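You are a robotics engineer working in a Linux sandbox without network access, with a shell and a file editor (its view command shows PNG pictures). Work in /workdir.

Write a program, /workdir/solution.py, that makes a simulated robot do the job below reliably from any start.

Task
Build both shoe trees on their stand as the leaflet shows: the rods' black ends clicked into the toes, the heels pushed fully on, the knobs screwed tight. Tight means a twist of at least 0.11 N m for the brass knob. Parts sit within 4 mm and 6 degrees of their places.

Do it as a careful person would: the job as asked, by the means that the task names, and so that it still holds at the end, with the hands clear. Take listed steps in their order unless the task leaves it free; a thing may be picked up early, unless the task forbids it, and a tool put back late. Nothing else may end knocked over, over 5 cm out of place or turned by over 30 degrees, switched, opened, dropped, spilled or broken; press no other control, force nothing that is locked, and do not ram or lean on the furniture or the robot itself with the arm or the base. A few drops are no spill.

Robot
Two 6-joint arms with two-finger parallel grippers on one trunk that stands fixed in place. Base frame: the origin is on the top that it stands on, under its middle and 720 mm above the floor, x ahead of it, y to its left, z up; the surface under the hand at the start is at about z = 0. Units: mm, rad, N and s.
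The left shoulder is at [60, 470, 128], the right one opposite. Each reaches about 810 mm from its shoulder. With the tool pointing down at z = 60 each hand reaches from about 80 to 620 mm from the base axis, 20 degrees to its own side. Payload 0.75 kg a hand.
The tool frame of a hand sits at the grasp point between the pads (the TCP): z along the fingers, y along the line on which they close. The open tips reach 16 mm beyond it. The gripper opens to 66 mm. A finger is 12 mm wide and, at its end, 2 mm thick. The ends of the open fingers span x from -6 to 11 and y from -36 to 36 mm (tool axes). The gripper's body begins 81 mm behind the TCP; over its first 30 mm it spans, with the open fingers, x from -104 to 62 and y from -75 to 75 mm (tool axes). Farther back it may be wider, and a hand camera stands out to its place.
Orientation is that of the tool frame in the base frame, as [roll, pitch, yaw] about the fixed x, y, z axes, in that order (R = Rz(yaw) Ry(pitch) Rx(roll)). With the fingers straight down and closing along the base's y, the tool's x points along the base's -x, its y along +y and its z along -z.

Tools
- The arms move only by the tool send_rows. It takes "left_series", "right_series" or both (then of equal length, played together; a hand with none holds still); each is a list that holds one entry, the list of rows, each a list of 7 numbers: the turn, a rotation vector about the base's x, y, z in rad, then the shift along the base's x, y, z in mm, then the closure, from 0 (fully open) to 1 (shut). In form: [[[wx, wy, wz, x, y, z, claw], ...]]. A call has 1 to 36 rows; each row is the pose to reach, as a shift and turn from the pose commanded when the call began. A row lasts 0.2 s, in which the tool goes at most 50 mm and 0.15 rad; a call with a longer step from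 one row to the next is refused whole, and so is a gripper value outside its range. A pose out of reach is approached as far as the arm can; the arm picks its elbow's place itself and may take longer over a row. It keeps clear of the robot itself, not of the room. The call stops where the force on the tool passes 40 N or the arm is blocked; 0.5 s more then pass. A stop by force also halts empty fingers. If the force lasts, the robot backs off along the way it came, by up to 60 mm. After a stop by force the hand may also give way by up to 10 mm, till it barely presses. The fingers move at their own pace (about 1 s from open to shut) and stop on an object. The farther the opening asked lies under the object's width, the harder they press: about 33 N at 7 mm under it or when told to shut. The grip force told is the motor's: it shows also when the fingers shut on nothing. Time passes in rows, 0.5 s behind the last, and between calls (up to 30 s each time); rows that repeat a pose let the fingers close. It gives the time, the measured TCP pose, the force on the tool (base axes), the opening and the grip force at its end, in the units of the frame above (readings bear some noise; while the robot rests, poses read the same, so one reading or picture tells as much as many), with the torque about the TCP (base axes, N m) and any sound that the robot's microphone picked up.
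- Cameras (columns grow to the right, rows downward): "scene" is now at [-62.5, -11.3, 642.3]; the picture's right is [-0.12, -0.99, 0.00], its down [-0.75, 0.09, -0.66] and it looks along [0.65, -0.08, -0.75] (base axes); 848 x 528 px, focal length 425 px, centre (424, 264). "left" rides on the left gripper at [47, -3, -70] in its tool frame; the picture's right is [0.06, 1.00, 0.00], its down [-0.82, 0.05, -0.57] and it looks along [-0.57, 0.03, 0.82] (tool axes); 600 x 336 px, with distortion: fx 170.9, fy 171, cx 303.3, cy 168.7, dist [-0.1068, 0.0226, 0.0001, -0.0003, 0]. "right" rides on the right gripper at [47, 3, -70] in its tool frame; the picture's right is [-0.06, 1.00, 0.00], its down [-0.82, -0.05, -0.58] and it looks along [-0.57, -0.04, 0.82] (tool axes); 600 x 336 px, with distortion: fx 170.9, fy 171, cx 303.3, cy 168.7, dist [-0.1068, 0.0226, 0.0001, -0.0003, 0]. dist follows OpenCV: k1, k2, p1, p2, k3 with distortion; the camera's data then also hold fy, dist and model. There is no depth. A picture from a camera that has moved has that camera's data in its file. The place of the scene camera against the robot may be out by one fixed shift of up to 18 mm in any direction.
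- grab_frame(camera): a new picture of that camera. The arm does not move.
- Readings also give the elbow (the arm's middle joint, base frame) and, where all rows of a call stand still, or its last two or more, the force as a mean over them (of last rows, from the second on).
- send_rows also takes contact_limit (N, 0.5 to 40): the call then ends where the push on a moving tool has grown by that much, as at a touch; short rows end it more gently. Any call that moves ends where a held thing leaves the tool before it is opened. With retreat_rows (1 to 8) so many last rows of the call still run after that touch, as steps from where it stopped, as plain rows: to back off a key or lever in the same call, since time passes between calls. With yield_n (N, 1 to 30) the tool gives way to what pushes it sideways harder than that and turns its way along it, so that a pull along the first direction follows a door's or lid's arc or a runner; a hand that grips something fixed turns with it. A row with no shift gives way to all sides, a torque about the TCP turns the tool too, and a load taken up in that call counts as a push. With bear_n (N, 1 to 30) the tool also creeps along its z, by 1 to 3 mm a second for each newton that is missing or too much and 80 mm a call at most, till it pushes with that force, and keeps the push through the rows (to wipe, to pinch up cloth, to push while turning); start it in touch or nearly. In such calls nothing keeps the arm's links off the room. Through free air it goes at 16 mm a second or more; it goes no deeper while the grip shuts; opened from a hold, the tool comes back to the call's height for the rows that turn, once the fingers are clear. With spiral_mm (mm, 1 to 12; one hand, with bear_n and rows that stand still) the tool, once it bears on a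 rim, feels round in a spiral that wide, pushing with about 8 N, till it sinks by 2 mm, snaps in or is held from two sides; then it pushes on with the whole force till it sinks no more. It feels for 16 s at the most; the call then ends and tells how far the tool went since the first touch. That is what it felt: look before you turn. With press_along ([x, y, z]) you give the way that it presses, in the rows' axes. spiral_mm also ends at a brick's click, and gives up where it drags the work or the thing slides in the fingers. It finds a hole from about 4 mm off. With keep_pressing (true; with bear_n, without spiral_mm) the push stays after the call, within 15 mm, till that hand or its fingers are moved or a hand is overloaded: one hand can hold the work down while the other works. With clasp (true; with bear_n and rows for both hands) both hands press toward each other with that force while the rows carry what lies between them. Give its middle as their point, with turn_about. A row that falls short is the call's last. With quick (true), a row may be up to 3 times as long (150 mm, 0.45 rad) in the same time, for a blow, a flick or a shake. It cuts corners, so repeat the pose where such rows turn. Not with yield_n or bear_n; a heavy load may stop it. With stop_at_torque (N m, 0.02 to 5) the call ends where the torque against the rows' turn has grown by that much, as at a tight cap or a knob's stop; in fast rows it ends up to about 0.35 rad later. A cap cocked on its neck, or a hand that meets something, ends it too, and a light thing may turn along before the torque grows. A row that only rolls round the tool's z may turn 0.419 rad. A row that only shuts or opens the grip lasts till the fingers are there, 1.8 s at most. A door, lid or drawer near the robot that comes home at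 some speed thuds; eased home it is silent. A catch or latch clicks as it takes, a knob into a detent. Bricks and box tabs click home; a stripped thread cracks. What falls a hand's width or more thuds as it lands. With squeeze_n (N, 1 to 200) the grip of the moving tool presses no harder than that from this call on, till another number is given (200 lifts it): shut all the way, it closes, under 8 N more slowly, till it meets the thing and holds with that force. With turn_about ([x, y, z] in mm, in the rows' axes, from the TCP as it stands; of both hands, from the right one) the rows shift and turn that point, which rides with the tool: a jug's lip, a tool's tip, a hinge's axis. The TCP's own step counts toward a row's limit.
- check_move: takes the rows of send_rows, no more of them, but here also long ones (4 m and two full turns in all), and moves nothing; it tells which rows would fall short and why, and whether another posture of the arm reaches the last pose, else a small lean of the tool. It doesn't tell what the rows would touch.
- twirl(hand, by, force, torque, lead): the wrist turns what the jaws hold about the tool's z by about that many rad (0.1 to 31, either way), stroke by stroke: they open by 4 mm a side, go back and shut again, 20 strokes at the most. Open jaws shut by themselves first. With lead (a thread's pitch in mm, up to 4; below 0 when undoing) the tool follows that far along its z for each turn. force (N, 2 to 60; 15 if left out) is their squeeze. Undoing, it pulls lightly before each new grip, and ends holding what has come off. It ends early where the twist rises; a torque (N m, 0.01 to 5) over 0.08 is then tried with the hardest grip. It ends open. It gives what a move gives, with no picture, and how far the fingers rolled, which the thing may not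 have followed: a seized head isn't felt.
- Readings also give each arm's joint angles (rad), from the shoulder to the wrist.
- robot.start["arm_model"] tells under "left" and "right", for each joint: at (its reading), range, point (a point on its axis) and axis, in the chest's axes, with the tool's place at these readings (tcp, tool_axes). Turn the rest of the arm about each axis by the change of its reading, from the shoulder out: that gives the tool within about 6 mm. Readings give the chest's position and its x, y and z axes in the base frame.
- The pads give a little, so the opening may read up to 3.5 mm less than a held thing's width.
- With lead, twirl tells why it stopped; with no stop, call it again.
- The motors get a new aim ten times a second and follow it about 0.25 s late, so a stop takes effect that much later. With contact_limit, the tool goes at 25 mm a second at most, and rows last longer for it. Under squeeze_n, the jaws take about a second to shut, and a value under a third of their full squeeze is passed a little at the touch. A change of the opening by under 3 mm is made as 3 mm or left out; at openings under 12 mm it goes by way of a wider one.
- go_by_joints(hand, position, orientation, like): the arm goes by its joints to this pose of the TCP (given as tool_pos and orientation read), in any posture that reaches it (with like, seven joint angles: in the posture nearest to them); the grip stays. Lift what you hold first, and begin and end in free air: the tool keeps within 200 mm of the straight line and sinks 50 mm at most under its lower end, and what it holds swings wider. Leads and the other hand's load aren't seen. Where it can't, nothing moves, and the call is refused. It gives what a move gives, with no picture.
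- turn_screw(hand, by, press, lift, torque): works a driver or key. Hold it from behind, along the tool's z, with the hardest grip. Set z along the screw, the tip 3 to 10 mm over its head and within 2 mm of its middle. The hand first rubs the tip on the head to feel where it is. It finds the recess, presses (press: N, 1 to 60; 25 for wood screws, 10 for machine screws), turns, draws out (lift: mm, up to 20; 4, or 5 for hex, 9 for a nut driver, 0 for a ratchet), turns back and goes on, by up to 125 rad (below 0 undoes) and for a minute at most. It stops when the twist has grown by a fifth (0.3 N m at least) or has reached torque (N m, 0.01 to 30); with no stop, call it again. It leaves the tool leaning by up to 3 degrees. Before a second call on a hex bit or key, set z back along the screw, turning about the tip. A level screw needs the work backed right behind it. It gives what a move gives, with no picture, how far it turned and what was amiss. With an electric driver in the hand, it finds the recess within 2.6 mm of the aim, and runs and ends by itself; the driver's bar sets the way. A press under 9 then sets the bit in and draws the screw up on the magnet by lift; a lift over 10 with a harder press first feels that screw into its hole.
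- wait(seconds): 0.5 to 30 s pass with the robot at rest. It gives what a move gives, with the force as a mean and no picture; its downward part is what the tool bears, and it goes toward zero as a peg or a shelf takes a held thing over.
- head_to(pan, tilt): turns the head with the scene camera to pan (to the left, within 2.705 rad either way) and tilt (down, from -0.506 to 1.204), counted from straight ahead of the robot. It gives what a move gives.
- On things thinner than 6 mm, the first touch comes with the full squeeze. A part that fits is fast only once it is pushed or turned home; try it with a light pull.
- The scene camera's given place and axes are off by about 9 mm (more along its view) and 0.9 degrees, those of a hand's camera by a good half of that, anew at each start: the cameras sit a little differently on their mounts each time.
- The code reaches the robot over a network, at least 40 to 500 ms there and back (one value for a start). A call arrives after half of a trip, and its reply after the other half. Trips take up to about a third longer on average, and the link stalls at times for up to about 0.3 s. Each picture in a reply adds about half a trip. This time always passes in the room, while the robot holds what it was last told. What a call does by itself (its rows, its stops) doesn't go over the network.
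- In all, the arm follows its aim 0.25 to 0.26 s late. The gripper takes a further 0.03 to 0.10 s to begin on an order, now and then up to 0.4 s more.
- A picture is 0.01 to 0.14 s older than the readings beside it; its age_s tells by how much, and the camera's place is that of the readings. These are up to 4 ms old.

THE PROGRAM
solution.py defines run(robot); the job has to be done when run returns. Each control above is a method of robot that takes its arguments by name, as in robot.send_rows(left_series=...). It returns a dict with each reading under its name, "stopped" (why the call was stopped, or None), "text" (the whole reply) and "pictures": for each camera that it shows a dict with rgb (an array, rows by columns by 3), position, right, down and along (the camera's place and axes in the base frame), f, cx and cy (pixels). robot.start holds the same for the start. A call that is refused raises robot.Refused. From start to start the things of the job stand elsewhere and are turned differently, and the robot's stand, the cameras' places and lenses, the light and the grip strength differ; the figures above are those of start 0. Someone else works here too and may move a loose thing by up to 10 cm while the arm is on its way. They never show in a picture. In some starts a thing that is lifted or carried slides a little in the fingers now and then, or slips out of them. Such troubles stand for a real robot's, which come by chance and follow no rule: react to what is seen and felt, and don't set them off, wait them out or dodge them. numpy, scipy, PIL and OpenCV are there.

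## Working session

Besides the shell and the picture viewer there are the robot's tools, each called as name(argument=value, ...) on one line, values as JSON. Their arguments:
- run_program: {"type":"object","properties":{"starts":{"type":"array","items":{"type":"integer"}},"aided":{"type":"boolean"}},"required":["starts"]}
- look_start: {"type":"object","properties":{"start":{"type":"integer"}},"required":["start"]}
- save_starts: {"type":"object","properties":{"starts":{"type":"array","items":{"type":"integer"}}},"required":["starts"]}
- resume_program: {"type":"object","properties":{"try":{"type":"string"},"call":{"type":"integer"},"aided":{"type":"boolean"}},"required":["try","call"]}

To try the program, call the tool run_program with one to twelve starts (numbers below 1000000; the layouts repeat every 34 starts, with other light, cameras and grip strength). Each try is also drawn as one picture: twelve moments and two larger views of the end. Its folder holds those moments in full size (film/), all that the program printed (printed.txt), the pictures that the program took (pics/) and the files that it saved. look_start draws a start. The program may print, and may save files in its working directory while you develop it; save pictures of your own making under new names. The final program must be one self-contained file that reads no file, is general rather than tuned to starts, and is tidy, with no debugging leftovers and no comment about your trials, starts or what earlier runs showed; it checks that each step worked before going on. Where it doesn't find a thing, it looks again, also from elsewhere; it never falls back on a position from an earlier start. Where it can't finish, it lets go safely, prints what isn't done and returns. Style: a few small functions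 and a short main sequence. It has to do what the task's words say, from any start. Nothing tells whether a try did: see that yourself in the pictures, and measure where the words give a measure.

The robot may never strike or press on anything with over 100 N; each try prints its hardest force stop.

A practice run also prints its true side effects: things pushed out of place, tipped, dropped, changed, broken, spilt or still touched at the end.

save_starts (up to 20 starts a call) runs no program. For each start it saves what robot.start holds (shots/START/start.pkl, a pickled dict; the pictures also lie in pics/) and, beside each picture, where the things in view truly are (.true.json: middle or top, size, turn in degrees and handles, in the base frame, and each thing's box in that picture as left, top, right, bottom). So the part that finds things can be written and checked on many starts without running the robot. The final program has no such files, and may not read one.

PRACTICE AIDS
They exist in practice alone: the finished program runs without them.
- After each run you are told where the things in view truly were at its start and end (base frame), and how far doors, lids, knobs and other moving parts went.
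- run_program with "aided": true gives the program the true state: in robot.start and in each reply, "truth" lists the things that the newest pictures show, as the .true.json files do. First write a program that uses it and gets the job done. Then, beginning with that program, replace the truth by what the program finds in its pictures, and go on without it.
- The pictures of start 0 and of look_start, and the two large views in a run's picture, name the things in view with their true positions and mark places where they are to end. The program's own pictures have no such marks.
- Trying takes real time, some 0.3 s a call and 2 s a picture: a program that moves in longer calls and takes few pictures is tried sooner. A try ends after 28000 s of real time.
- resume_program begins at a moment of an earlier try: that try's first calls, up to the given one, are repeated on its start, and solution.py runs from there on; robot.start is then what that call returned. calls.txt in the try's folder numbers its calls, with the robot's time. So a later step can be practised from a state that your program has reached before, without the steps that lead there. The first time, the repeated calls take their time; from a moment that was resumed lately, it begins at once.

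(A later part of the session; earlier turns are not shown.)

```bash
cd /workdir; cat src/d_chain.py src/e_arm.py
```

```text
# ---------------------------------------------------------------- arms

JOINTS = [0, 1, 3, 4, 5, 6]


class Chain:
    """An arm's kinematics as its motors read them, in the base frame."""

    def __init__(self, model, chest):
        self.zero = np.array(model['at'])[JOINTS]
        self.limits = np.array(model['range'])[JOINTS]
        self.points = np.array(model['point'])[JOINTS] + chest
        self.axes = unit(np.array(model['axis'])[JOINTS])
        axes = Rotation.from_matrix(np.array(model['tool_axes']).T).as_matrix()
        self.tool = pose(np.add(model['tcp'], chest), axes)
        self.shoulder = self.points[1]

    def forward(self, joints, jacobian=False):
        T, points, axes = np.eye(4), [], []
        for point, axis, angle in zip(self.points, self.axes, joints - self.zero):
            points.append(T[:3, :3] @ point + T[:3, 3])
            axes.append(T[:3, :3] @ axis)
            R = cv2.Rodrigues(axis * angle)[0]
            T = T @ pose(point - R @ point, R)
        T = T @ self.tool
        return (T, np.c_[np.cross(axes, T[:3, 3] - points), axes].T) if jacobian else T

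    def inverse(self, goal, joints):
        for _ in range(30):
            T, J = self.forward(joints, True)
            change = np.linalg.solve(J, step_between(T, goal))
            joints = joints + change / max(1, norm(change) / 0.3)
            if norm(change) < 1e-3:
                break
        return joints

    def facing(self, goal):
        """A relaxed posture that is turned toward the goal."""
        now, wanted = (np.arctan2(*(T[:3, 3] - self.shoulder)[1::-1]) for T in (self.tool, goal))
        return np.array([self.zero[0] + self.axes[0, 2] * (wanted - now), 0.1, 1.5, 0, 1.5, 0])

    def comfortable(self, joints):
        inside = (joints > self.limits[:, 0] + 0.06) & (joints < self.limits[:, 1] - 0.06)
        wrist = apply(self.forward(joints) @ inv(self.tool), self.points[4])
        return inside.all() and joints[4] > 0.3 and norm(wrist - self.shoulder) < 592


class Calibration:
    """What the readings miss: joint offsets, the arm's foot in the stand's frame, the camera's mount."""

    def __init__(self, chain, mount, stand):
        self.chain, self.mount_as_told = chain, mount
        self.foot_as_told = inv(stand) @ shift(*chain.shoulder)
        self.x = np.zeros(24)
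        self.cov = spread((0.008, 2.2), (18, 1.2), (4, 0.5), (0.3, 0.06))
        self.slack = self.cov[18:, 18:].copy()

    def base(self, x):
        return self.foot_as_told @ twist(x[6:12]) @ shift(*-self.chain.shoulder)

    def mount(self, x):
        return twist(x[12:18] * [1, 1, 1, 0, 0, 0]) @ self.mount_as_told @ twist(x[12:18] * [0, 0, 0, 1, 1, 1])

    def tool(self, joints, x=None):
        x = self.x if x is None else x
        return self.base(x) @ self.chain.forward(joints + x[:6]) @ twist(x[18:])

    def camera(self, joints, x=None):
        return self.tool(joints, x) @ self.mount(self.x if x is None else x)

    def joints(self, goal, near=None):
        goal = inv(self.base(self.x)) @ goal
        joints = self.chain.inverse(goal, self.chain.facing(goal) if near is None else near + self.x[:6])
        return (joints - self.x[:6] + np.pi) % (2 * np.pi) - np.pi

    def forget_slack(self):
        """The last six numbers are the play of a single pose."""
        self.x[18:], self.cov[18:], self.cov[:, 18:] = 0, 0, 0
        self.cov[18:, 18:] = self.slack

    def update(self, picture, edges, place, nudges):
        """Fits from each of the nudged starts and takes the best fit over if it is good."""
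        self.forget_slack()
        fits = [Fit(picture, edges, place, self.x, self.cov, self.x + nudge) for nudge in nudges]
        fit = max(fits, key=lambda fit: fit.count)
        if fit.share > 0.4 and fit.count >= 20:
            self.x, self.cov = fit.x, fit.cov
        self.x[18:] = 0
        return fit

    def fit_fingers(self, picture, gap):
        return self.update(picture, lambda eye: finger_edges(gap), lambda x: inv(self.mount(x)), [0])

    def fit_stand(self, picture):
        unsure = np.sqrt(np.diag(self.cov)[3:6]).max() > 0.02
        nudges = [0] + [sign * 0.06 * np.eye(24)[k] for k in (3, 4, 5) for sign in (-1, 1) if unsure]
        return self.update(picture, stand_edges, lambda x: inv(self.camera(picture.joints, x)), nudges)


class Arm:
    """Moves one hand in the stand's frame.

    The joints trail their aim by their friction and their load, so each aim leads by as much.
    """

    def __init__(self, robot, name, stand):
        self.robot, self.name, self.closure = robot, name, 0.0
        self.chain = Chain(robot.start['arm_model'][name], robot.start['chest position'])
        self.read(robot.wait(seconds=1))
        self.calibration = Calibration(self.chain, inv(self.told) @ grab(robot, name).pose, stand)
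        self.lose_aim()

    def read(self, reply):
        turned = Rotation.from_euler('xyz', reply[self.name + '_orientation']).as_matrix()
        self.told = pose(reply[self.name + '_tool_pos'], turned)
        self.joints = self.chain.inverse(self.told, np.array(reply[self.name + '_joint angles'])[JOINTS])
        self.gap = reply[self.name + '_finger_gap']
        return reply

    @property
    def pose(self):
        return self.calibration.tool(self.joints)

    def lag(self, joints, directions):
        reach = norm((self.chain.forward(joints)[:3, 3] - self.chain.shoulder)[:2])
        friction = np.array([3, 2.5 + 0.034 * reach, 7, 3, 4.5, 2.5])
        return (directions * friction + [0, 2.5 - 0.036 * reach, 0, 0, 0, 0]) / 1000

    def lose_aim(self):
        """After a stop the aim lies somewhere near the hand; the next moves tell where."""
        self.aim, self.doubt = self.joints + self.lag(self.joints, 0), np.full(6, 50.0)

    def learn_aim(self, directions):
        self.doubt += 0.7
        gain = np.abs(directions) * self.doubt / (self.doubt + 1)
        self.aim = self.aim - gain * (self.aim - self.joints - self.lag(self.joints, directions))
        self.doubt *= 1 - gain

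    def send(self, aims, **options):
        for first in range(0, len(aims), 36):
            origin, part = self.chain.forward(self.aim), aims[first:first + 36]
            rows = [[*np.roll(step_between(origin, self.chain.forward(aim)), 3).tolist(), self.closure] for aim in part]
            reply = self.read(self.robot.send_rows(**{self.name + '_series': [rows]}, **options))
            self.aim = part[-1]
            if reply['stopped']:
                self.lose_aim()
                break
        return reply

    def reaches(self, goal):
        joints = self.calibration.joints(goal)
        return norm(step_between(self.calibration.tool(joints), goal)) < 0.1 and self.chain.comfortable(joints)

    def plan(self, goal, pace):
        """The aims for an eased straight move, and the way that each joint turns at its end."""
        start, end = self.joints, self.calibration.joints(goal)
        origin, way = self.pose[:3, 3], goal[:3, 3] - self.pose[:3, 3]
        swing = np.abs(end - start)
        turning = max(swing[0], swing[1], swing[3:].sum(), norm(step_between(self.pose, goal)[3:]))
        count = int(np.ceil(1.5 * max(norm(way) / pace, turning / 0.1))) + 2
        aims, joints, lead = [], start, self.aim - start
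        for share in np.linspace(0, 1, count + 1)[1:]:
            share = share * share * (3 - 2 * share)
            between = start + share * (end - start)
            T = pose(origin + share * way, self.calibration.tool(between)[:3, :3])
            before, joints = joints, self.calibration.joints(T, between)
            directions = np.sign(joints - before)
            lead = lead + np.clip(self.lag(joints, directions) - lead, -0.02, 0.02)
            aims.append(joints + lead)
        return aims, directions

    def move(self, goal, pace=28, **options):
        """Goes straight to a pose in free air. Tells whether it got there unhindered."""
        aims, directions = self.plan(goal, pace)
        if self.send(aims, **options)['stopped']:
            return False
        self.learn_aim(directions)
        return True

    def settle(self, goal, within=0.6):
        """Trims the last millimetres, if it can without the shoulder, whose friction is the greatest."""
        scale = np.array([1, 1, 1, 50, 50, 50])
        for _ in range(8):
            error = step_between(self.pose, goal) * scale
            if norm(error[:3]) < within and norm(error[3:]) < 2 * within:
                return True
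            to_base = np.kron(np.eye(2), self.calibration.base(self.calibration.x)[:3, :3].T)
            J = self.chain.forward(self.joints, True)[1] * scale[:, None]
            change = np.linalg.solve(J, to_base @ error)
            if abs(change[1]) < 0.008:
                change = np.linalg.lstsq(J * [1, 0, 1, 1, 1, 1], to_base @ error, rcond=None)[0]
            directions = np.sign(change) * (np.abs(change) * norm(J, axis=0) > 0.25)
            aim = self.joints + change * np.abs(directions) + self.lag(self.joints, directions)
            self.send([(self.aim + aim) / 2, aim])
            self.learn_aim(directions)
        return False

    def press(self, direction, force, rows=8, **options):
        """Creeps along a direction till the hand pushes with a force."""
        along = self.calibration.base(self.calibration.x)[:3, :3].T @ direction
        reply = self.send([self.aim] * rows, bear_n=force, press_along=along.tolist(), **options)
        self.lose_aim()
        return reply

    def set_gap(self, gap, squeeze=200):
        self.closure = float(np.clip(1 - gap / 66, 0, 1))
        return self.send([self.aim] * 2, squeeze_n=squeeze)

    def hide_fingers(self, picture):
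        for side in (-1, 1):
            rim = polyline(finger_rim(side, self.gap), DARK, 3)[0]
            picture.hide(picture.pixels(apply(inv(self.calibration.mount(self.calibration.x)), rim)))

    def look(self, masked=True):
        picture = grab(self.robot, self.name)
        self.joints = self.chain.inverse(picture.pose @ inv(self.calibration.mount_as_told), self.joints)
        picture.joints, picture.tool, picture.pose = self.joints, self.pose, self.calibration.camera(self.joints)
        if masked:
            self.hide_fingers(picture)
        return picture

    def viewing(self, target, distance, hand, above=0.1):
        """The pose, turned like `hand`, that shows a point a little above the picture's middle."""
        mount = self.calibration.mount(self.calibration.x)
        return shift(*target) @ hand @ shift(*-apply(mount, unit(np.array([0, -above, 1])) * distance))

    def travel(self, goal, height=110):
        """Goes up, over and down to a pose, with the fingertips clear of everything on the table."""
        here = self.pose
        for T in (here, goal):
            if T[2, 3] < height - 15 and not self.move(shift(z=height - T[2, 3]) @ T):
                raise Failed(f'the {self.name} hand was stopped on its way')
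        if not self.move(goal):
            raise Failed(f'the {self.name} hand was stopped on its way')


def grab(robot, camera):
    return Picture(robot.grab_frame(camera=camera)['pictures'][camera])


def hand(yaw=0, pitch=0, roll=0):
    """Fingers down, the camera looking along x turned by yaw; pitch lifts the fingers toward that side."""
    return turn(z=yaw) @ turn(x=roll) @ turn(y=-pitch) @ DOWN


def calibrate(arm, side):
    """Shows the stand to a hand's camera from many sides and fits the arm's errors to it."""
    calibration, pictures = arm.calibration, []
    for yaw, pitch, roll, distance in ((45, 0, 0, 320), (0, -15, 0, 280), (-40, 0, 12, 230), (15, 15, -15, 220),
                                       (60, -20, 0, 200), (90, 0, 15, 200), (90, 22, 0, 230), (135, 5, -12, 220),
                                       (170, -15, 0, 220), (90, -10, -15, 180)):
        views = [arm.viewing((0, side * y, STAND_TOP), distance, hand(-side * yaw, pitch, side * roll), 0.3)
                 for y in range(70, 200, 25)]
        view = next(filter(arm.reaches, views), None)
        if view is not None:
            arm.travel(view)
            picture = arm.look(masked=False)
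            if len(pictures) < 3:
                calibration.fit_fingers(picture, arm.gap)
            arm.hide_fingers(picture)
            picture.free[cv2.dilate(picture.maps[..., CEDAR], np.ones((5, 5))) > 0.7] = 0
            calibration.fit_stand(picture)
            pictures.append(picture)
    calibration.cov *= 9
    shares = [calibration.fit_stand(picture).share for picture in pictures]
    return len(shares) >= 5 and np.median(shares) > 0.6
```

```bash
cd /workdir; cat src/f_find.py src/g_bench.py dev/hooks.py
```

```text
# ---------------------------------------------------------------- finding things

def fit_pose(picture, edges, T, cov, middle=(0, 0, 0), frame=np.eye(4)):
    """Refines a pose given in `frame`; `cov` is about the point `middle`, in that frame's axes."""
    pivot = shift(*apply(T, middle))
    before, after = inv(picture.pose) @ frame @ pivot, inv(pivot) @ T
    fit = Fit(picture, edges, lambda x: before @ twist(x) @ after, np.zeros(6), cov)
    fit.pose = pivot @ twist(fit.x) @ after
    return fit


def fit_part(picture, part, T, cov, frame=np.eye(4)):
    return fit_pose(picture, part.edges, T, cov, part.middle, frame)


def fit_stand(picture):
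    """The stand's pose in the base frame, as the scene camera has it."""
    xs, ys = np.arange(100, 600, 2.0), np.arange(-500, 500, 2.0)
    pine = picture.maps[..., WOOD] - picture.maps[..., CEDAR] - picture.maps[..., BRASS]
    mask = cv2.morphologyEx(np.uint8(picture.from_above(pine, xs, ys, 25) > 0.4), cv2.MORPH_OPEN, np.ones((9, 9)))
    contours = cv2.findContours(mask, cv2.RETR_EXTERNAL, cv2.CHAIN_APPROX_NONE)[0]
    if not contours:
        return None
    (v, u), _, angle = cv2.minAreaRect(max(contours, key=cv2.contourArea))
    guess = shift(xs[0] + 2 * u, ys[0] + 2 * v) @ turn(z=-((angle + 45) % 90 - 45))
    fits = [fit_pose(picture, stand_edges, shift(z=z) @ guess, spread((9, 1.5))) for z in (0, -15, 15)]
    fit = max(fits, key=lambda fit: fit.count)
    return fit.pose if fit.share > 0.5 else None


def find_stand(robot):
    for pan, tilt in (None, None), (0, 0.9), (0.3, 1), (-0.3, 1):
        if pan is not None:
            robot.head_to(pan=pan, tilt=tilt)
        T = fit_stand(grab(robot, 'scene'))
        if T is not None:
            return shift(*T[:2, 3]) @ turn(z=heading(T))
    raise Failed('the stand was not found')


def resting(part, rotation, spot):
    """The pose of a part that lies on the ground, turned so, with its middle over a spot."""
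    T = pose(rotation=rotation[:3, :3]) @ shift(*-part.middle)
    return shift(spot[0], spot[1], ground(spot) - apply(T, part.body)[:, 2].min()) @ T


def spot_of(part, T):
    return apply(T, part.middle)


def on_table(point):
    return -290 < point[0] < 175 and abs(point[1]) < 600


def patches(picture, part):
    """Rough poses for the patches that have the part's colour and about its size."""
    mask = np.uint8(cv2.GaussianBlur(picture.maps[..., part.cue], (0, 0), 1) > 0.3) & picture.free
    _, labels, stats, middles = cv2.connectedComponentsWithStats(mask)
    spots = []
    for k in np.flatnonzero(stats[:, cv2.CC_STAT_AREA] > 20)[1:]:
        spot = picture.on_level(middles[k], 25)
        spot = picture.on_level(middles[k], ground(spot) + part.middle[2])
        shape = cv2.convexHull(np.float32(picture.project(apply(resting(part, np.eye(4), spot), part.body))))
        size = stats[k, cv2.CC_STAT_AREA] / max(cv2.contourArea(shape), 1)
        if on_table(spot) and 0.3 < size < 1.5:
            spots.append(spot)
        elif on_table(spot) and 1.5 <= size < 3.5:
            pixels = np.float32(np.argwhere(labels == k)[:, ::-1])
            halves = cv2.kmeans(pixels, 2, None, (cv2.TERM_CRITERIA_MAX_ITER, 10, 0), 2, cv2.KMEANS_PP_CENTERS)[2]
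            spots += list(picture.on_level(halves, spot[2]))
    return [shift(*spot - part.middle) for spot in spots]


def rod_likeness(picture, poses):
    """How much the picture shows a bar with a black end at each of these poses."""
    places = [(8, 5), (8, 14), (8, 28), (11, -110), *((11, y) for y in range(-6, -95, -11))]
    pattern = np.array([[(side * x, y, 0, 1) for side in (-1, 0, 1)] for x, y in places])
    pixels = picture.project(np.einsum('nij,psj->npsi', poses[:, :3], pattern))
    left, middle, right = np.moveaxis(picture.sample(picture.maps, pixels)[..., [BRIGHT, WOOD]], 2, 0)
    steel = np.median(middle[:, 4:], axis=1, keepdims=True)
    way = unit(steel - np.median(np.concatenate([left[:, 4:], right[:, 4:]], 1), axis=1, keepdims=True))
    stands_out = np.minimum(((middle - left) * way).sum(2), ((middle - right) * way).sum(2))
    bar = np.sort((stands_out * picture.sees(pixels).all(2))[:, 4:], axis=1)[:, 1:7].mean(1)
    ends = ((steel - middle[:, 3:4]) * way).sum(2)[:, 0]
    around = np.c_[(left + right)[:, :2, 0].mean(1) / 2, middle[:, 2, 0], steel[:, 0, 0] - 0.7]
    black = around.min(1) - middle[:, :2, 0].max(1)
    return np.minimum(bar, 2 * ends).clip(0) * black.clip(0) * (1 - steel[:, 0, 1]) * (1 - middle[:, 0, 1])


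def bars(picture):
    """Rough poses for the rods: dark spots from which a bar leads away."""
    xs, ys = np.arange(-290, 175, 2.0), np.arange(-600, 300, 2.0)
    light = picture.from_above(picture.maps[..., BRIGHT], xs, ys, 23)
    dark = cv2.GaussianBlur(light, (0, 0), 4) - cv2.GaussianBlur(light, (0, 0), 1.5)
    peaks = (dark > 0.05) & (dark == cv2.dilate(dark, np.ones((5, 5)))) & (cv2.erode(light, np.ones((7, 7))) > 0)
    turns = np.array([turn(z=yaw) @ shift(y=y) for yaw in range(0, 360, 3) for y in (-6, -11)])
    found = []
    for row, column in np.argwhere(peaks):
        poses = shift(xs[row], ys[column], 23) @ turns
        scores = rod_likeness(picture, poses)
        found.append((scores.max(), poses[scores.argmax()]))
    rods = []
    for score, T in sorted(found, key=lambda item: -item[0]):
        apart = [np.abs(apply(inv(other), spot_of(Rod, T)) - Rod.middle)[:2] > (15, 90) for other in rods]
        if score > 0.05 and on_table(spot_of(Rod, T)) and all(map(any, apart)):
            rods.append(T)
    return rods


def sightings(picture, part):
    return bars(picture) if part is Rod else patches(picture, part)


def overlap(picture, part, T):
    """How well the part's silhouette at a pose agrees with the patch of its colour (0 to 1)."""
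    pixels = picture.project(apply(T, part.body))
    drawn = cv2.fillConvexPoly(np.zeros_like(picture.free), cv2.convexHull(np.int32(np.rint(pixels))), 1)
    around = cv2.dilate(drawn, np.ones((15, 15))) & picture.free
    coloured = np.uint8(picture.maps[..., part.cue] > 0.3) & around
    return (drawn & coloured).sum() / max(((drawn | coloured) & around).sum(), 1)


def guesses(picture, part, rough):
    """The poses worth fitting for a part that was sighted roughly."""
    spot = spot_of(part, rough)
    if part is Rod:
        flanks = apply(rough, [[(x, y, 0) for y in range(-90, 0, 2)] for x in (-8, 8)])
        wood = picture.sample(picture.maps, picture.project(flanks))[..., WOOD]
        on_rests = ground(spot) == BOARD_TOP and (wood > 0.5).sum(1).min() >= 3
        return [shift(*picture.on_level(picture.project(spot), ground(spot) + (14 if on_rests else 5)) - spot) @ rough]
    poses = []
    for rest in part.rests:
        turns = [resting(part, turn(z=yaw) @ rest, spot) for yaw in range(0, 360, 20)]
        poses += sorted(turns, key=lambda T: -overlap(picture, part, T))[:5]
    return poses


def recognise(picture, part, rough):
    """Fits a part that was sighted roughly, lying flat or else leaning. Gives the best fit, or None."""
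    fits = []
    for guess in guesses(picture, part, rough):
        loose = fit_part(picture, part, guess, spread(((4, 4, 3), (5, 5, 8))))
        fits.append(fit_part(picture, part, loose.pose, spread((2, 3))))
        flat = shift(*spot_of(part, loose.pose)[:2] - spot_of(part, guess)[:2]) @ guess
        yaw = np.degrees(step_between(guess, loose.pose)[5])
        flat = about(spot_of(part, flat), turn(z=yaw)) @ flat
        fits.append(fit_part(picture, part, flat, FLAT))
        fits[-1].share += 0.04
    fit = max(fits, key=lambda fit: fit.share * (fit.count > 25))
    return fit if fit.share > 0.65 and fit.count > 25 else None


# ---------------------------------------------------------------- the work

class Bench:
    """The two arms, calibrated to the stand, and the parts that are in their places."""

    def __init__(self, robot):
        self.robot, self.stand, self.placed = robot, find_stand(robot), []
        self.left, self.right = Arm(robot, 'left', self.stand), Arm(robot, 'right', self.stand)
        self.park(self.right)
        for arm, side in (self.left, 1), (self.right, -1):
            if not (calibrate(arm, side) or calibrate(arm, side)):
                raise Failed(f'the {arm.name} arm could not be calibrated')
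            self.park(arm)

    def park(self, arm):
        x, y, _ = arm.chain.shoulder
        arm.travel(inv(self.stand) @ shift(x + 190, 0.6 * y, 290) @ hand(-np.sign(y) * 40))

    def masked(self, picture):
        for part, T in self.placed:
            picture.cover(part, T)
        return picture

    def overviews(self, arm):
        """Pictures of the table: from the head, then from a hand."""
        for _ in range(2):
            picture = grab(self.robot, 'scene')
            stand = fit_stand(picture)
            picture.pose = inv(self.stand if stand is None else stand) @ picture.pose
            yield self.masked(picture)
            side = np.sign(arm.chain.shoulder[1])
            for x, y in (-130, 200), (50, 200), (50, 420), (-130, 420), (0, 0):
                if self.view(arm, np.array([x, side * y, 0]), 330):
                    yield self.masked(arm.look())
            self.park(arm)

    def clearance(self, tool, gap=66):
        """How far a hand keeps from the things behind the board and from the table's ends."""
        corners = [(x, side * y, z) for side in (-1, 1) for x, y, z in
                   ((3, gap / 2 + 3, 16), (85, 25, -60), (62, 75, -81), (-104, 75, -81))]
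        points = apply(tool, corners)
        behind = 158 + 0.45 * points[:, 2] - points[:, 0]
        return min(behind.min(), 585 - np.abs(apply(self.stand, points)[:, 1]).max())

    def view(self, arm, spot, distance, facing=None, above=0.1):
        """Brings a hand's camera to bear on a spot, from whichever side it can."""
        shoulder = apply(inv(self.stand), arm.chain.shoulder)
        outward = np.degrees(np.arctan2(*(spot - shoulder)[1::-1]))
        yaws = [] if facing is None else [facing, facing + 180]
        for pitch in 0, -20, 20:
            for yaw in yaws + [outward + aside for aside in (0, 45, -45, 90, -90, 135, -135)]:
                goal = arm.viewing(spot, distance, hand(yaw, pitch), above)
                if norm((goal[:3, 3] - shoulder)[:2]) > 170 and arm.reaches(goal) and self.clearance(goal) > 0:
                    arm.travel(goal)
                    return True
        return False

    def examine(self, arm, part, rough):
        """Looks closely at a part that was sighted and gives its fit, or None."""
        for _ in range(3):
            spot = spot_of(part, rough)
            if not self.view(arm, spot, *((175, heading(rough), 0.5) if part is Rod else (190,))):
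                break
            picture = self.masked(arm.look())
            near = nearest_first(part, sightings(picture, part), spot)
            if not near or norm(spot_of(part, near[0]) - spot) > 140:
                break
            rough = near[0]
            if norm(spot_of(part, rough) - spot) < 25:
                return recognise(picture, part, rough)
        return None

    def find(self, arm, part, toward):
        """Looks for a loose part, beginning with the one nearest to a point."""
        for picture in self.overviews(arm):
            for rough in nearest_first(part, sightings(picture, part)[:4], toward):
                fit = self.examine(arm, part, rough)
                if fit is not None:
                    return fit
        raise Failed(f'no {part.name} was found')

    def grip(self, arm, part, fit, goal, width, opening=66):
        """Takes hold of a part, watching it on the way. Gives its pose in the hand, or None."""
        arm.set_gap(opening)
        arm.travel(goal @ shift(z=-55))
        for back in 22, 0:
            before = fit.pose
            fit = fit_part(self.masked(arm.look()), part, before, fit.cov + spread(((1, 1, 0.1), (0.1, 0.1, 1))))
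            if fit.share < 0.5:
                return None
            goal = fit.pose @ inv(before) @ goal
            if not arm.move(goal @ shift(z=-back), pace=10):
                return None
            arm.settle(goal @ shift(z=-back), 1)
        arm.look()
        held = inv(arm.pose) @ fit.pose
        arm.set_gap(0)
        if abs(arm.gap + 1.5 - width) > 4:
            arm.set_gap(opening)
            return None
        arm.look()
        return held


def nearest_first(part, poses, point):
    return sorted(poses, key=lambda T: norm(spot_of(part, T) - point))


def in_hand(arm, part, held):
    """Where a held part sits in the fingers now, or None if it is not there."""
    picture = arm.look()
    fit = fit_part(picture, part, held, spread(((2.5, 1.2, 2.5), (1.5, 4, 1.5))), picture.tool)
    return fit.pose if fit.share > 0.5 else None


def seat_toe(bench, x):
    arm, place = bench.left, shift(x, 16, RECESS_FLOOR) @ (shift(2.5) if x > 0 else shift(y=-3.5))
    fit = bench.find(arm, Toe, (x, 200, 0))
    held = bench.grip(arm, Toe, fit, fit.pose @ shift(0, 24, 14) @ hand(-90, 20) @ shift(-3, 0, -16), 63)
    arm.move(shift(z=55) @ arm.pose)
    in_hand(arm, Toe, held)
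    arm.move(shift(z=36) @ place @ inv(held))
    arm.move(shift(z=9) @ place @ inv(held), pace=8)
    arm.settle(shift(z=9) @ place @ inv(held), 0.7)
    in_hand(arm, Toe, held)
    arm.press([0, 0, -1], 6)
    note('toe at', arm.pose @ held)
    if (arm.pose @ held)[2, 3] > RECESS_FLOOR + 2.5:
        arm.press([0, 0, -1], 10, spiral_mm=5)
        note('toe at', arm.pose @ held)
    in_hand(arm, Toe, held)
    arm.set_gap(66)
    arm.move(arm.pose @ shift(z=-60))
    fit = fit_part(arm.look(), Toe, shift(x, 16, RECESS_FLOOR), spread((2, 2)))
    bench.placed.append((Toe, fit.pose))


def insert_rod(bench, x, side):
    arm = bench.right
    arm.travel(arm.viewing((x, 16, 47), 150, hand(90, 15), 0.0))
    toe = fit_part(arm.look(), Toe, shift(x, 16, RECESS_FLOOR), spread(((1.5, 1.5, 0.5), (0.4, 0.4, 1)))).pose
    fit = bench.find(arm, Rod, (x, -200, 0))
    held = bench.grip(arm, Rod, fit, fit.pose @ shift(y=-47) @ hand(90) @ shift(-3, 0, -7), 10, 28)
    arm.move(shift(z=45) @ arm.pose)
    in_hand(arm, Rod, held)
    place = toe @ shift(side, 0, TOE_BORE_HEIGHT)
    arm.move(place @ shift(0, -50, 18) @ inv(held))
    arm.move(place @ shift(y=-38) @ inv(held), pace=6)
    held = in_hand(arm, Rod, held)
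    arm.settle(place @ shift(y=-23) @ inv(held), 0.5)
    in_hand(arm, Rod, held)
    note('rod at', inv(place) @ arm.pose @ held)
    arm.press(place[:3, 1], 20, spiral_mm=4)
    note('rod at', inv(place) @ arm.pose @ held)
    held = in_hand(arm, Rod, held)
    note('rod at', inv(place) @ arm.pose @ held)
    arm.set_gap(22)
    arm.move(shift(z=50) @ arm.pose)
    fit_part(arm.look(), Rod, place, spread((3, 2)))
    bench.placed.append((Rod, place))


def run(robot):
    bench = Bench(robot)
    checkpoint(bench, 'cal')
    for x in TREES:
        seat_toe(bench, x)
    bench.park(bench.left)
    checkpoint(bench, 'toes')
    for x in TREES:
        for side in BORES:
            insert_rod(bench, x, side)
    bench.park(bench.right)
    checkpoint(bench, 'rods')


# ======== development hooks ========
import pickle as _pk, traceback as _tb, os as _os, time as _tm
np.set_printoptions(precision=1, suppress=True, linewidth=200)
_OUT = open('log.txt', 'w'); _ST = dict(depth=0, calls=0, t=0., pics=[], robot=None)
def _f(v):
    if isinstance(v, np.ndarray) and v.shape == (4, 4):
        R = v[:3, :3]
        return '<%.1f %.1f %.1f | h%.1f z(%.1f %.1f %s)>' % (*v[:3, 3], heading(v), *np.degrees(np.arcsin(np.clip(R[:2, 2], -1, 1))), '+' if R[2, 2] > 0 else '-')
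    if isinstance(v, Fit): return 'Fit(%.2f n%d %s %s)' % (v.share, v.count, _f(getattr(v, 'pose', '')), v.x * [1, 1, 1, 57.3, 57.3, 57.3] if len(v.x) == 6 else '')
    if isinstance(v, type): return v.__name__
    if isinstance(v, Arm): return v.name
    if isinstance(v, Picture): return 'pic%s' % getattr(v, 'n', '')
    if isinstance(v, (list, tuple)): return '[' + ' '.join(_f(x) for x in v[:8]) + ']'
    if isinstance(v, np.ndarray): return str(v) if v.size <= 8 else 'arr'
    if isinstance(v, (float, np.floating)): return '%.2f' % v
    if isinstance(v, (int, str, bool, np.bool_, np.integer)) or v is None: return str(v)
    return ''
def note(*a): print('%d %.0fs' % (_ST['calls'], _ST['t']), ' ' * _ST['depth'] + ' '.join(_f(x) for x in a), file=_OUT, flush=True)
def _trace(owner, name, enter=False, extra=None):
    d = owner if isinstance(owner, dict) else None
    if (name not in d) if d is not None else not hasattr(owner, name): return
    fn = d[name] if d is not None else getattr(owner, name)
    def w(*a, **k):
        if enter: note('>', name, *a)
        _ST['depth'] += 1
        try: r = fn(*a, **k)
        finally: _ST['depth'] -= 1
        if not _ST.get('mute'): note(name, *(() if enter else a), '->', r, *(extra(a, k, r) if extra else ()))
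        return r
    if d is not None: d[name] = w
    else: setattr(owner, name, w)
class _Proxy:
    def __init__(s, r): s._r = r; s.start = r.start; s.Refused = r.Refused
    def __getattr__(s, n):
        fn = getattr(s._r, n)
        def w(**k):
            r = fn(**k); _ST['calls'] += 1; _ST['t'] = r.get('time', _ST['t']); _ST['last'] = r
            opts = {a: b for a, b in k.items() if 'series' not in a}
            tail = [l for l in r['text'].split('\n') if l.strip() and not l.startswith(('time', 'left', 'right', 'chest', 'head'))]
            if n != 'grab_frame' and (r.get('stopped') or tail and tail != _ST.get('plain') or set(opts) - {'squeeze_n', 'seconds'}):
                if not opts and not r.get('stopped') and 'plain' not in _ST: _ST['plain'] = tail
                note('  #', n, str(opts), 'STOP' if r.get('stopped') else '', str(r.get('stopped') or ''), ' / '.join(tail)[:400], str({a: b for a, b in r.items() if not a.startswith(('time', 'left', 'right', 'chest', 'head', 'text', 'stopped', 'pictures', 'truth'))})[:200])
            if 'truth' in r: _ST['truth'] = r['truth']
            return r
        return w
_grab = grab
def grab(robot, camera):
    r = robot.grab_frame(camera=camera); d = r['pictures'][camera]; p = Picture(d); p.n = len(_ST['pics']); p.traces = []; p.cam = camera
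    _flush(); _ST['pics'].append(p); p.data = d; return p
def _flush():
    for p in _ST['pics']:
        if p is not None:
            _pk.dump(dict(data=p.data, cam=p.cam, pose=p.pose, tool=getattr(p, 'tool', None), joints=getattr(p, 'joints', None), free=np.packbits(p.free), traces=p.traces[-4:], t=_ST['t']), open('p%03d.pkl' % p.n, 'wb'))
    _ST['pics'][:] = [None] * len(_ST['pics'])
_init = Fit.__init__
def _fit(s, picture, *a, **k):
    _init(s, picture, *a, **k)
    if hasattr(s, 'trace') and hasattr(picture, 'traces') and not _ST.get('mute'): picture.traces.append(s.trace)
Fit.__init__ = _fit
def _muted(name):
    if name not in globals(): return
    fn = globals()[name]
    def w(*a, **k):
        m = _ST.get('mute'); _ST['mute'] = True
        try: r = fn(*a, **k)
        finally: _ST['mute'] = m
        if name == 'recognise' and r is not None: fit_part(a[0], a[1], r.pose, spread((.3, .3)))
        return r
    globals()[name] = w
def _where(a, k, r):
    arm = a[0]; e = step_between(a[1], arm.pose) * [1, 1, 1, 57.3, 57.3, 57.3]
    return 'err', e, 'F', np.array(_ST['last'].get(arm.name + '_force', [0.]), float), 'gap', arm.gap
_G = globals()
for _n in ('recognise', 'fit_stand'): _muted(_n)
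for _n in ('fit_part', 'sightings', 'recognise', 'find_stand', 'rod_guesses'): _trace(_G, _n)
for _n in ('calibrate', 'seat_toe', 'insert_rod', 'mount_heel', 'screw_knob', 'relay_knob'): _trace(_G, _n, True)
for _n in ('move', 'settle'): _trace(Arm, _n, extra=_where)
_trace(Arm, 'set_gap', extra=lambda a, k, r: ('gap', a[0].gap, 'N', r[a[0].name + '_grip_force']))
_trace(Arm, 'press', extra=lambda a, k, r: (a[0].pose, 'F', np.array(_ST['last'].get(a[0].name + '_force', [0.]), float), 'gap', a[0].gap))
for _n in ('fit_stand', 'fit_fingers'): _trace(Calibration, _n)
for _n in ('find', 'grip', 'examine'): _trace(Bench, _n, True)
_send = Arm.send; _SENDS = []
def _s(self, aims, **k):
    a0, q0 = self.aim, self.joints; r = _send(self, aims, **k)
    _SENDS.append(dict(arm=self.name, call=_ST['calls'], a0=a0, q0=q0, aim=aims[-1], q=self.joints, doubt=self.doubt.copy(), F=r[self.name + '_force'], M=r[self.name + '_torque'], k=k, n=len(aims), gap=self.gap, J=self.chain.forward(self.joints, True)[1], lag0=self.lag(self.joints, 0), text=r['text']))
    return r
Arm.send = _s
def checkpoint(bench, name):
    robot = bench.robot; bench.robot = bench.left.robot = bench.right.robot = None
    placed = bench.placed; bench.placed = [(p.__name__, T) for p, T in placed]
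    def plain(o): return {k: ({'__': type(v).__name__, **plain(v)} if isinstance(v, (Arm, Chain, Calibration)) else v) for k, v in vars(o).items()}
    _pk.dump(plain(bench), open('cp_%s.pkl' % name, 'wb')); note('CHECKPOINT', name, 'call', _ST['calls'])
    bench.placed = placed; bench.robot = bench.left.robot = bench.right.robot = robot
def restore(robot, path):
    def build(d, cls):
        o = object.__new__(cls)
        for k, v in d.items(): setattr(o, k, build(v, _G[v['__']]) if isinstance(v, dict) and '__' in v else v)
        return o
    b = build(_pk.load(open(path, 'rb')), Bench); b.placed = [(_G[n], T) for n, T in b.placed]
    b.robot = b.left.robot = b.right.robot = robot
    return b
_run = run
def run(robot):
    try: (_G.get('dev_run') or _run)(_Proxy(robot))
    except Exception: note(_tb.format_exc()); print(_tb.format_exc()[-400:])
    _pk.dump(_SENDS, open('sends.pkl', 'wb')); _flush(); note('END cpu', _tm.process_time())
```

run_program(starts=[0,6,5])

```text
start 0: the program ran to its end; ended at 603 s after 278 calls; force stops 0; side effects: none; picture: runs/009_start0/film.png
truly, at the start (base frame, mm): cedar toe piece middle [288.0, 232.0, 35.0], turned -5.0 degrees; cedar heel piece middle [220.0, -473.0, 30.0], turned -24.0 degrees; cedar toe piece middle [402.0, 232.0, 35.0], turned 5.0 degrees; cedar heel piece middle [309.0, -487.0, 26.0], turned -30.0 degrees; steel rod middle [271.0, -267.0, 23.0], turned 0.0 degrees; steel rod middle [321.0, -267.0, 23.0], turned 0.0 degrees; brass knob middle [389.0, 374.0, 20.0], turned -64.0 degrees; steel rod middle [371.0, -267.0, 23.0], turned 0.0 degrees; steel rod middle [421.0, -267.0, 23.0], turned 0.0 degrees; brass knob middle [482.0, 326.0, 20.0], turned -60.0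 degrees; shoe tree stand middle [345.0, -25.0, 29.0], turned -90.0 degrees; grey work board middle [345.0, -25.0, 12.0], turned -90.0 degrees; leaflet middle [619.0, 360.0, 133.0], turned -90.0 degrees; yellow football shirt middle [627.0, -15.0, 35.0], its own corners (two of the hem, then the upper outer ends) [[546.0, -11.0, 2.0], [622.0, 8.0, 1.0], [643.0, -113.0, 1.0], [566.0, 58.0, 3.0]], the middle of its top edge [719.0, -68.0, 2.0], 17% lying open
truly, at the end (base frame, mm): cedar toe piece middle [273.0, 121.0, 52.0], turned 2.0 degrees; cedar heel piece middle [217.0, -468.0, 26.0], turned -22.0 degrees; cedar toe piece middle [401.0, 134.0, 58.0], turned 41.0 degrees; cedar heel piece middle [309.0, -487.0, 26.0], turned -30.0 degrees; steel rod middle [320.0, 44.0, 37.0], turned -1.0 degrees; steel rod middle [283.0, 4.0, 37.0], turned 0.0 degrees; brass knob middle [358.0, 448.0, 20.0], turned -62.0 degrees; steel rod middle [502.0, -55.0, 5.0], turned 164.0 degrees; steel rod middle [383.0, 42.0, 37.0], turned 4.0 degrees; brass knob middle [452.0, 402.0, 20.0], turned -58.0 degrees; shoe tree stand middle [325.0, 49.0, 29.0], turned -88.0 degrees; grey work board middle [326.0, 48.0, 12.0], turned -88.0 degrees; leaflet middle [619.0, 360.0, 133.0], turned -90.0 degrees; leaflet middle [619.0, -410.0, 133.0], turned -90.0 degrees

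start 6: the program ran to its end; ended at 574 s after 279 calls; force stops 1, the hardest at 40 N; side effects: none; picture: runs/009_start6/film.png
truly, at the start (base frame, mm): cedar toe piece middle [288.0, 182.0, 35.0], turned -5.0 degrees; cedar heel piece middle [205.0, -418.0, 35.0], turned -18.0 degrees; cedar toe piece middle [402.0, 182.0, 35.0], turned 5.0 degrees; cedar heel piece middle [349.0, -424.0, 35.0], turned 137.0 degrees; steel rod middle [271.0, -317.0, 23.0], turned 0.0 degrees; steel rod middle [321.0, -317.0, 23.0], turned 0.0 degrees; brass knob middle [409.0, 337.0, 20.0], turned -131.0 degrees; steel rod middle [371.0, -317.0, 23.0], turned 0.0 degrees; steel rod middle [421.0, -317.0, 23.0], turned 0.0 degrees; brass knob middle [189.0, 213.0, 11.0], turned 138.0 degrees; leaflet middle [619.0, -460.0, 133.0], turned -90.0 degrees; shoe tree stand middle [345.0, -75.0, 29.0], turned -90.0 degrees; grey work board middle [345.0, -75.0, 12.0], turned -90.0 degrees; leaflet middle [619.0, 283.0, 133.0], turned -91.0 degrees; yellow football shirt middle [627.0, -65.0, 35.0], its own corners (two of the hem, then the upper outer ends) [[546.0, -60.0, 2.0], [622.0, -42.0, 1.0], [643.0, -163.0, 1.0], [566.0, 8.0, 3.0]], the middle of its top edge [719.0, -118.0, 2.0], 17% lying open
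truly, at the end (base frame, mm): cedar toe piece middle [287.0, 74.0, 57.0], turned 1.0 degrees; cedar heel piece middle [219.0, -345.0, 35.0], turned -16.0 degrees; cedar toe piece middle [396.0, 77.0, 52.0], turned 2.0 degrees; cedar heel piece middle [363.0, -347.0, 35.0], turned 139.0 degrees; steel rod middle [312.0, -42.0, 37.0], turned 1.0 degrees; steel rod middle [280.0, -42.0, 37.0], turned 0.0 degrees; brass knob middle [402.0, 415.0, 20.0], turned -130.0 degrees; steel rod middle [416.0, -39.0, 37.0], turned 1.0 degrees; steel rod middle [380.0, -39.0, 37.0], turned -1.0 degrees; brass knob middle [189.0, 213.0, 11.0], turned 138.0 degrees; shoe tree stand middle [349.0, 3.0, 29.0], turned -88.0 degrees; grey work board middle [350.0, 2.0, 12.0], turned -88.0 degrees; leaflet middle [619.0, 283.0, 133.0], turned -91.0 degrees

start 5: the program ran to its end; ended at 557 s after 229 calls; force stops 1, the hardest at 40 N; side effects: none; picture: runs/009_start5/film.png
truly, at the start (base frame, mm): cedar toe piece middle [288.0, 282.0, 35.0], turned -5.0 degrees; cedar heel piece middle [213.0, -298.0, 35.0], turned 92.0 degrees; cedar toe piece middle [402.0, 282.0, 35.0], turned 5.0 degrees; cedar heel piece middle [348.0, -443.0, 26.0], turned 151.0 degrees; steel rod middle [271.0, -217.0, 23.0], turned 0.0 degrees; steel rod middle [321.0, -217.0, 23.0], turned 0.0 degrees; brass knob middle [186.0, 332.0, 11.0], turned -88.0 degrees; steel rod middle [371.0, -217.0, 23.0], turned 0.0 degrees; steel rod middle [421.0, -217.0, 23.0], turned 0.0 degrees; brass knob middle [468.0, 415.0, 20.0], turned -33.0 degrees; shoe tree stand middle [345.0, 25.0, 29.0], turned -90.0 degrees; grey work board middle [345.0, 25.0, 12.0], turned -90.0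 degrees; yellow football shirt middle [627.0, 35.0, 35.0], its own corners (two of the hem, then the upper outer ends) [[546.0, 39.0, 2.0], [622.0, 58.0, 1.0], [643.0, -63.0, 1.0], [566.0, 108.0, 3.0]], the middle of its top edge [719.0, -18.0, 2.0], 17% lying open; leaflet middle [616.0, 398.0, 133.0], turned -90.0 degrees; leaflet middle [619.0, -360.0, 133.0], turned -90.0 degrees
truly, at the end (base frame, mm): cedar toe piece middle [299.0, 158.0, 52.0], turned 0.0 degrees; cedar heel piece middle [215.0, -238.0, 35.0], turned 92.0 degrees; cedar toe piece middle [400.0, 159.0, 52.0], turned 0.0 degrees; cedar heel piece middle [348.0, -443.0, 26.0], turned 151.0 degrees; steel rod middle [338.0, 40.0, 37.0], turned -171.0 degrees; steel rod middle [323.0, -157.0, 23.0], turned 0.0 degrees; brass knob middle [186.0, 332.0, 11.0], turned -88.0 degrees; steel rod middle [414.0, 55.0, 42.0], turned 4.0 degrees; steel rod middle [388.0, 42.0, 37.0], turned -1.0 degrees; brass knob middle [474.0, 474.0, 20.0], turned -33.0 degrees; shoe tree stand middle [349.0, 86.0, 29.0], turned -90.0 degrees; grey work board middle [349.0, 85.0, 12.0], turned -90.0 degrees; leaflet middle [616.0, 398.0, 133.0], turned -90.0 degrees
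File "solution.py", line 850, in overviews
    if self.view(arm, np.array([x, side * y, 0]), 330):
       ~~~~~~~~~^^^^^^^^^^^^^^^^^^^^^^^^^^^^^^^^^^^^^^
  File "solution.py", line 871, in view
    arm.travel(goal)
    ~~~~~~~~~~^^^^^^
  File "solution.py", line 631, in travel
    raise Failed(f'the {self.name} hand was stopped on its way')
<run_path>.Failed: the right hand was stopped on its way
```

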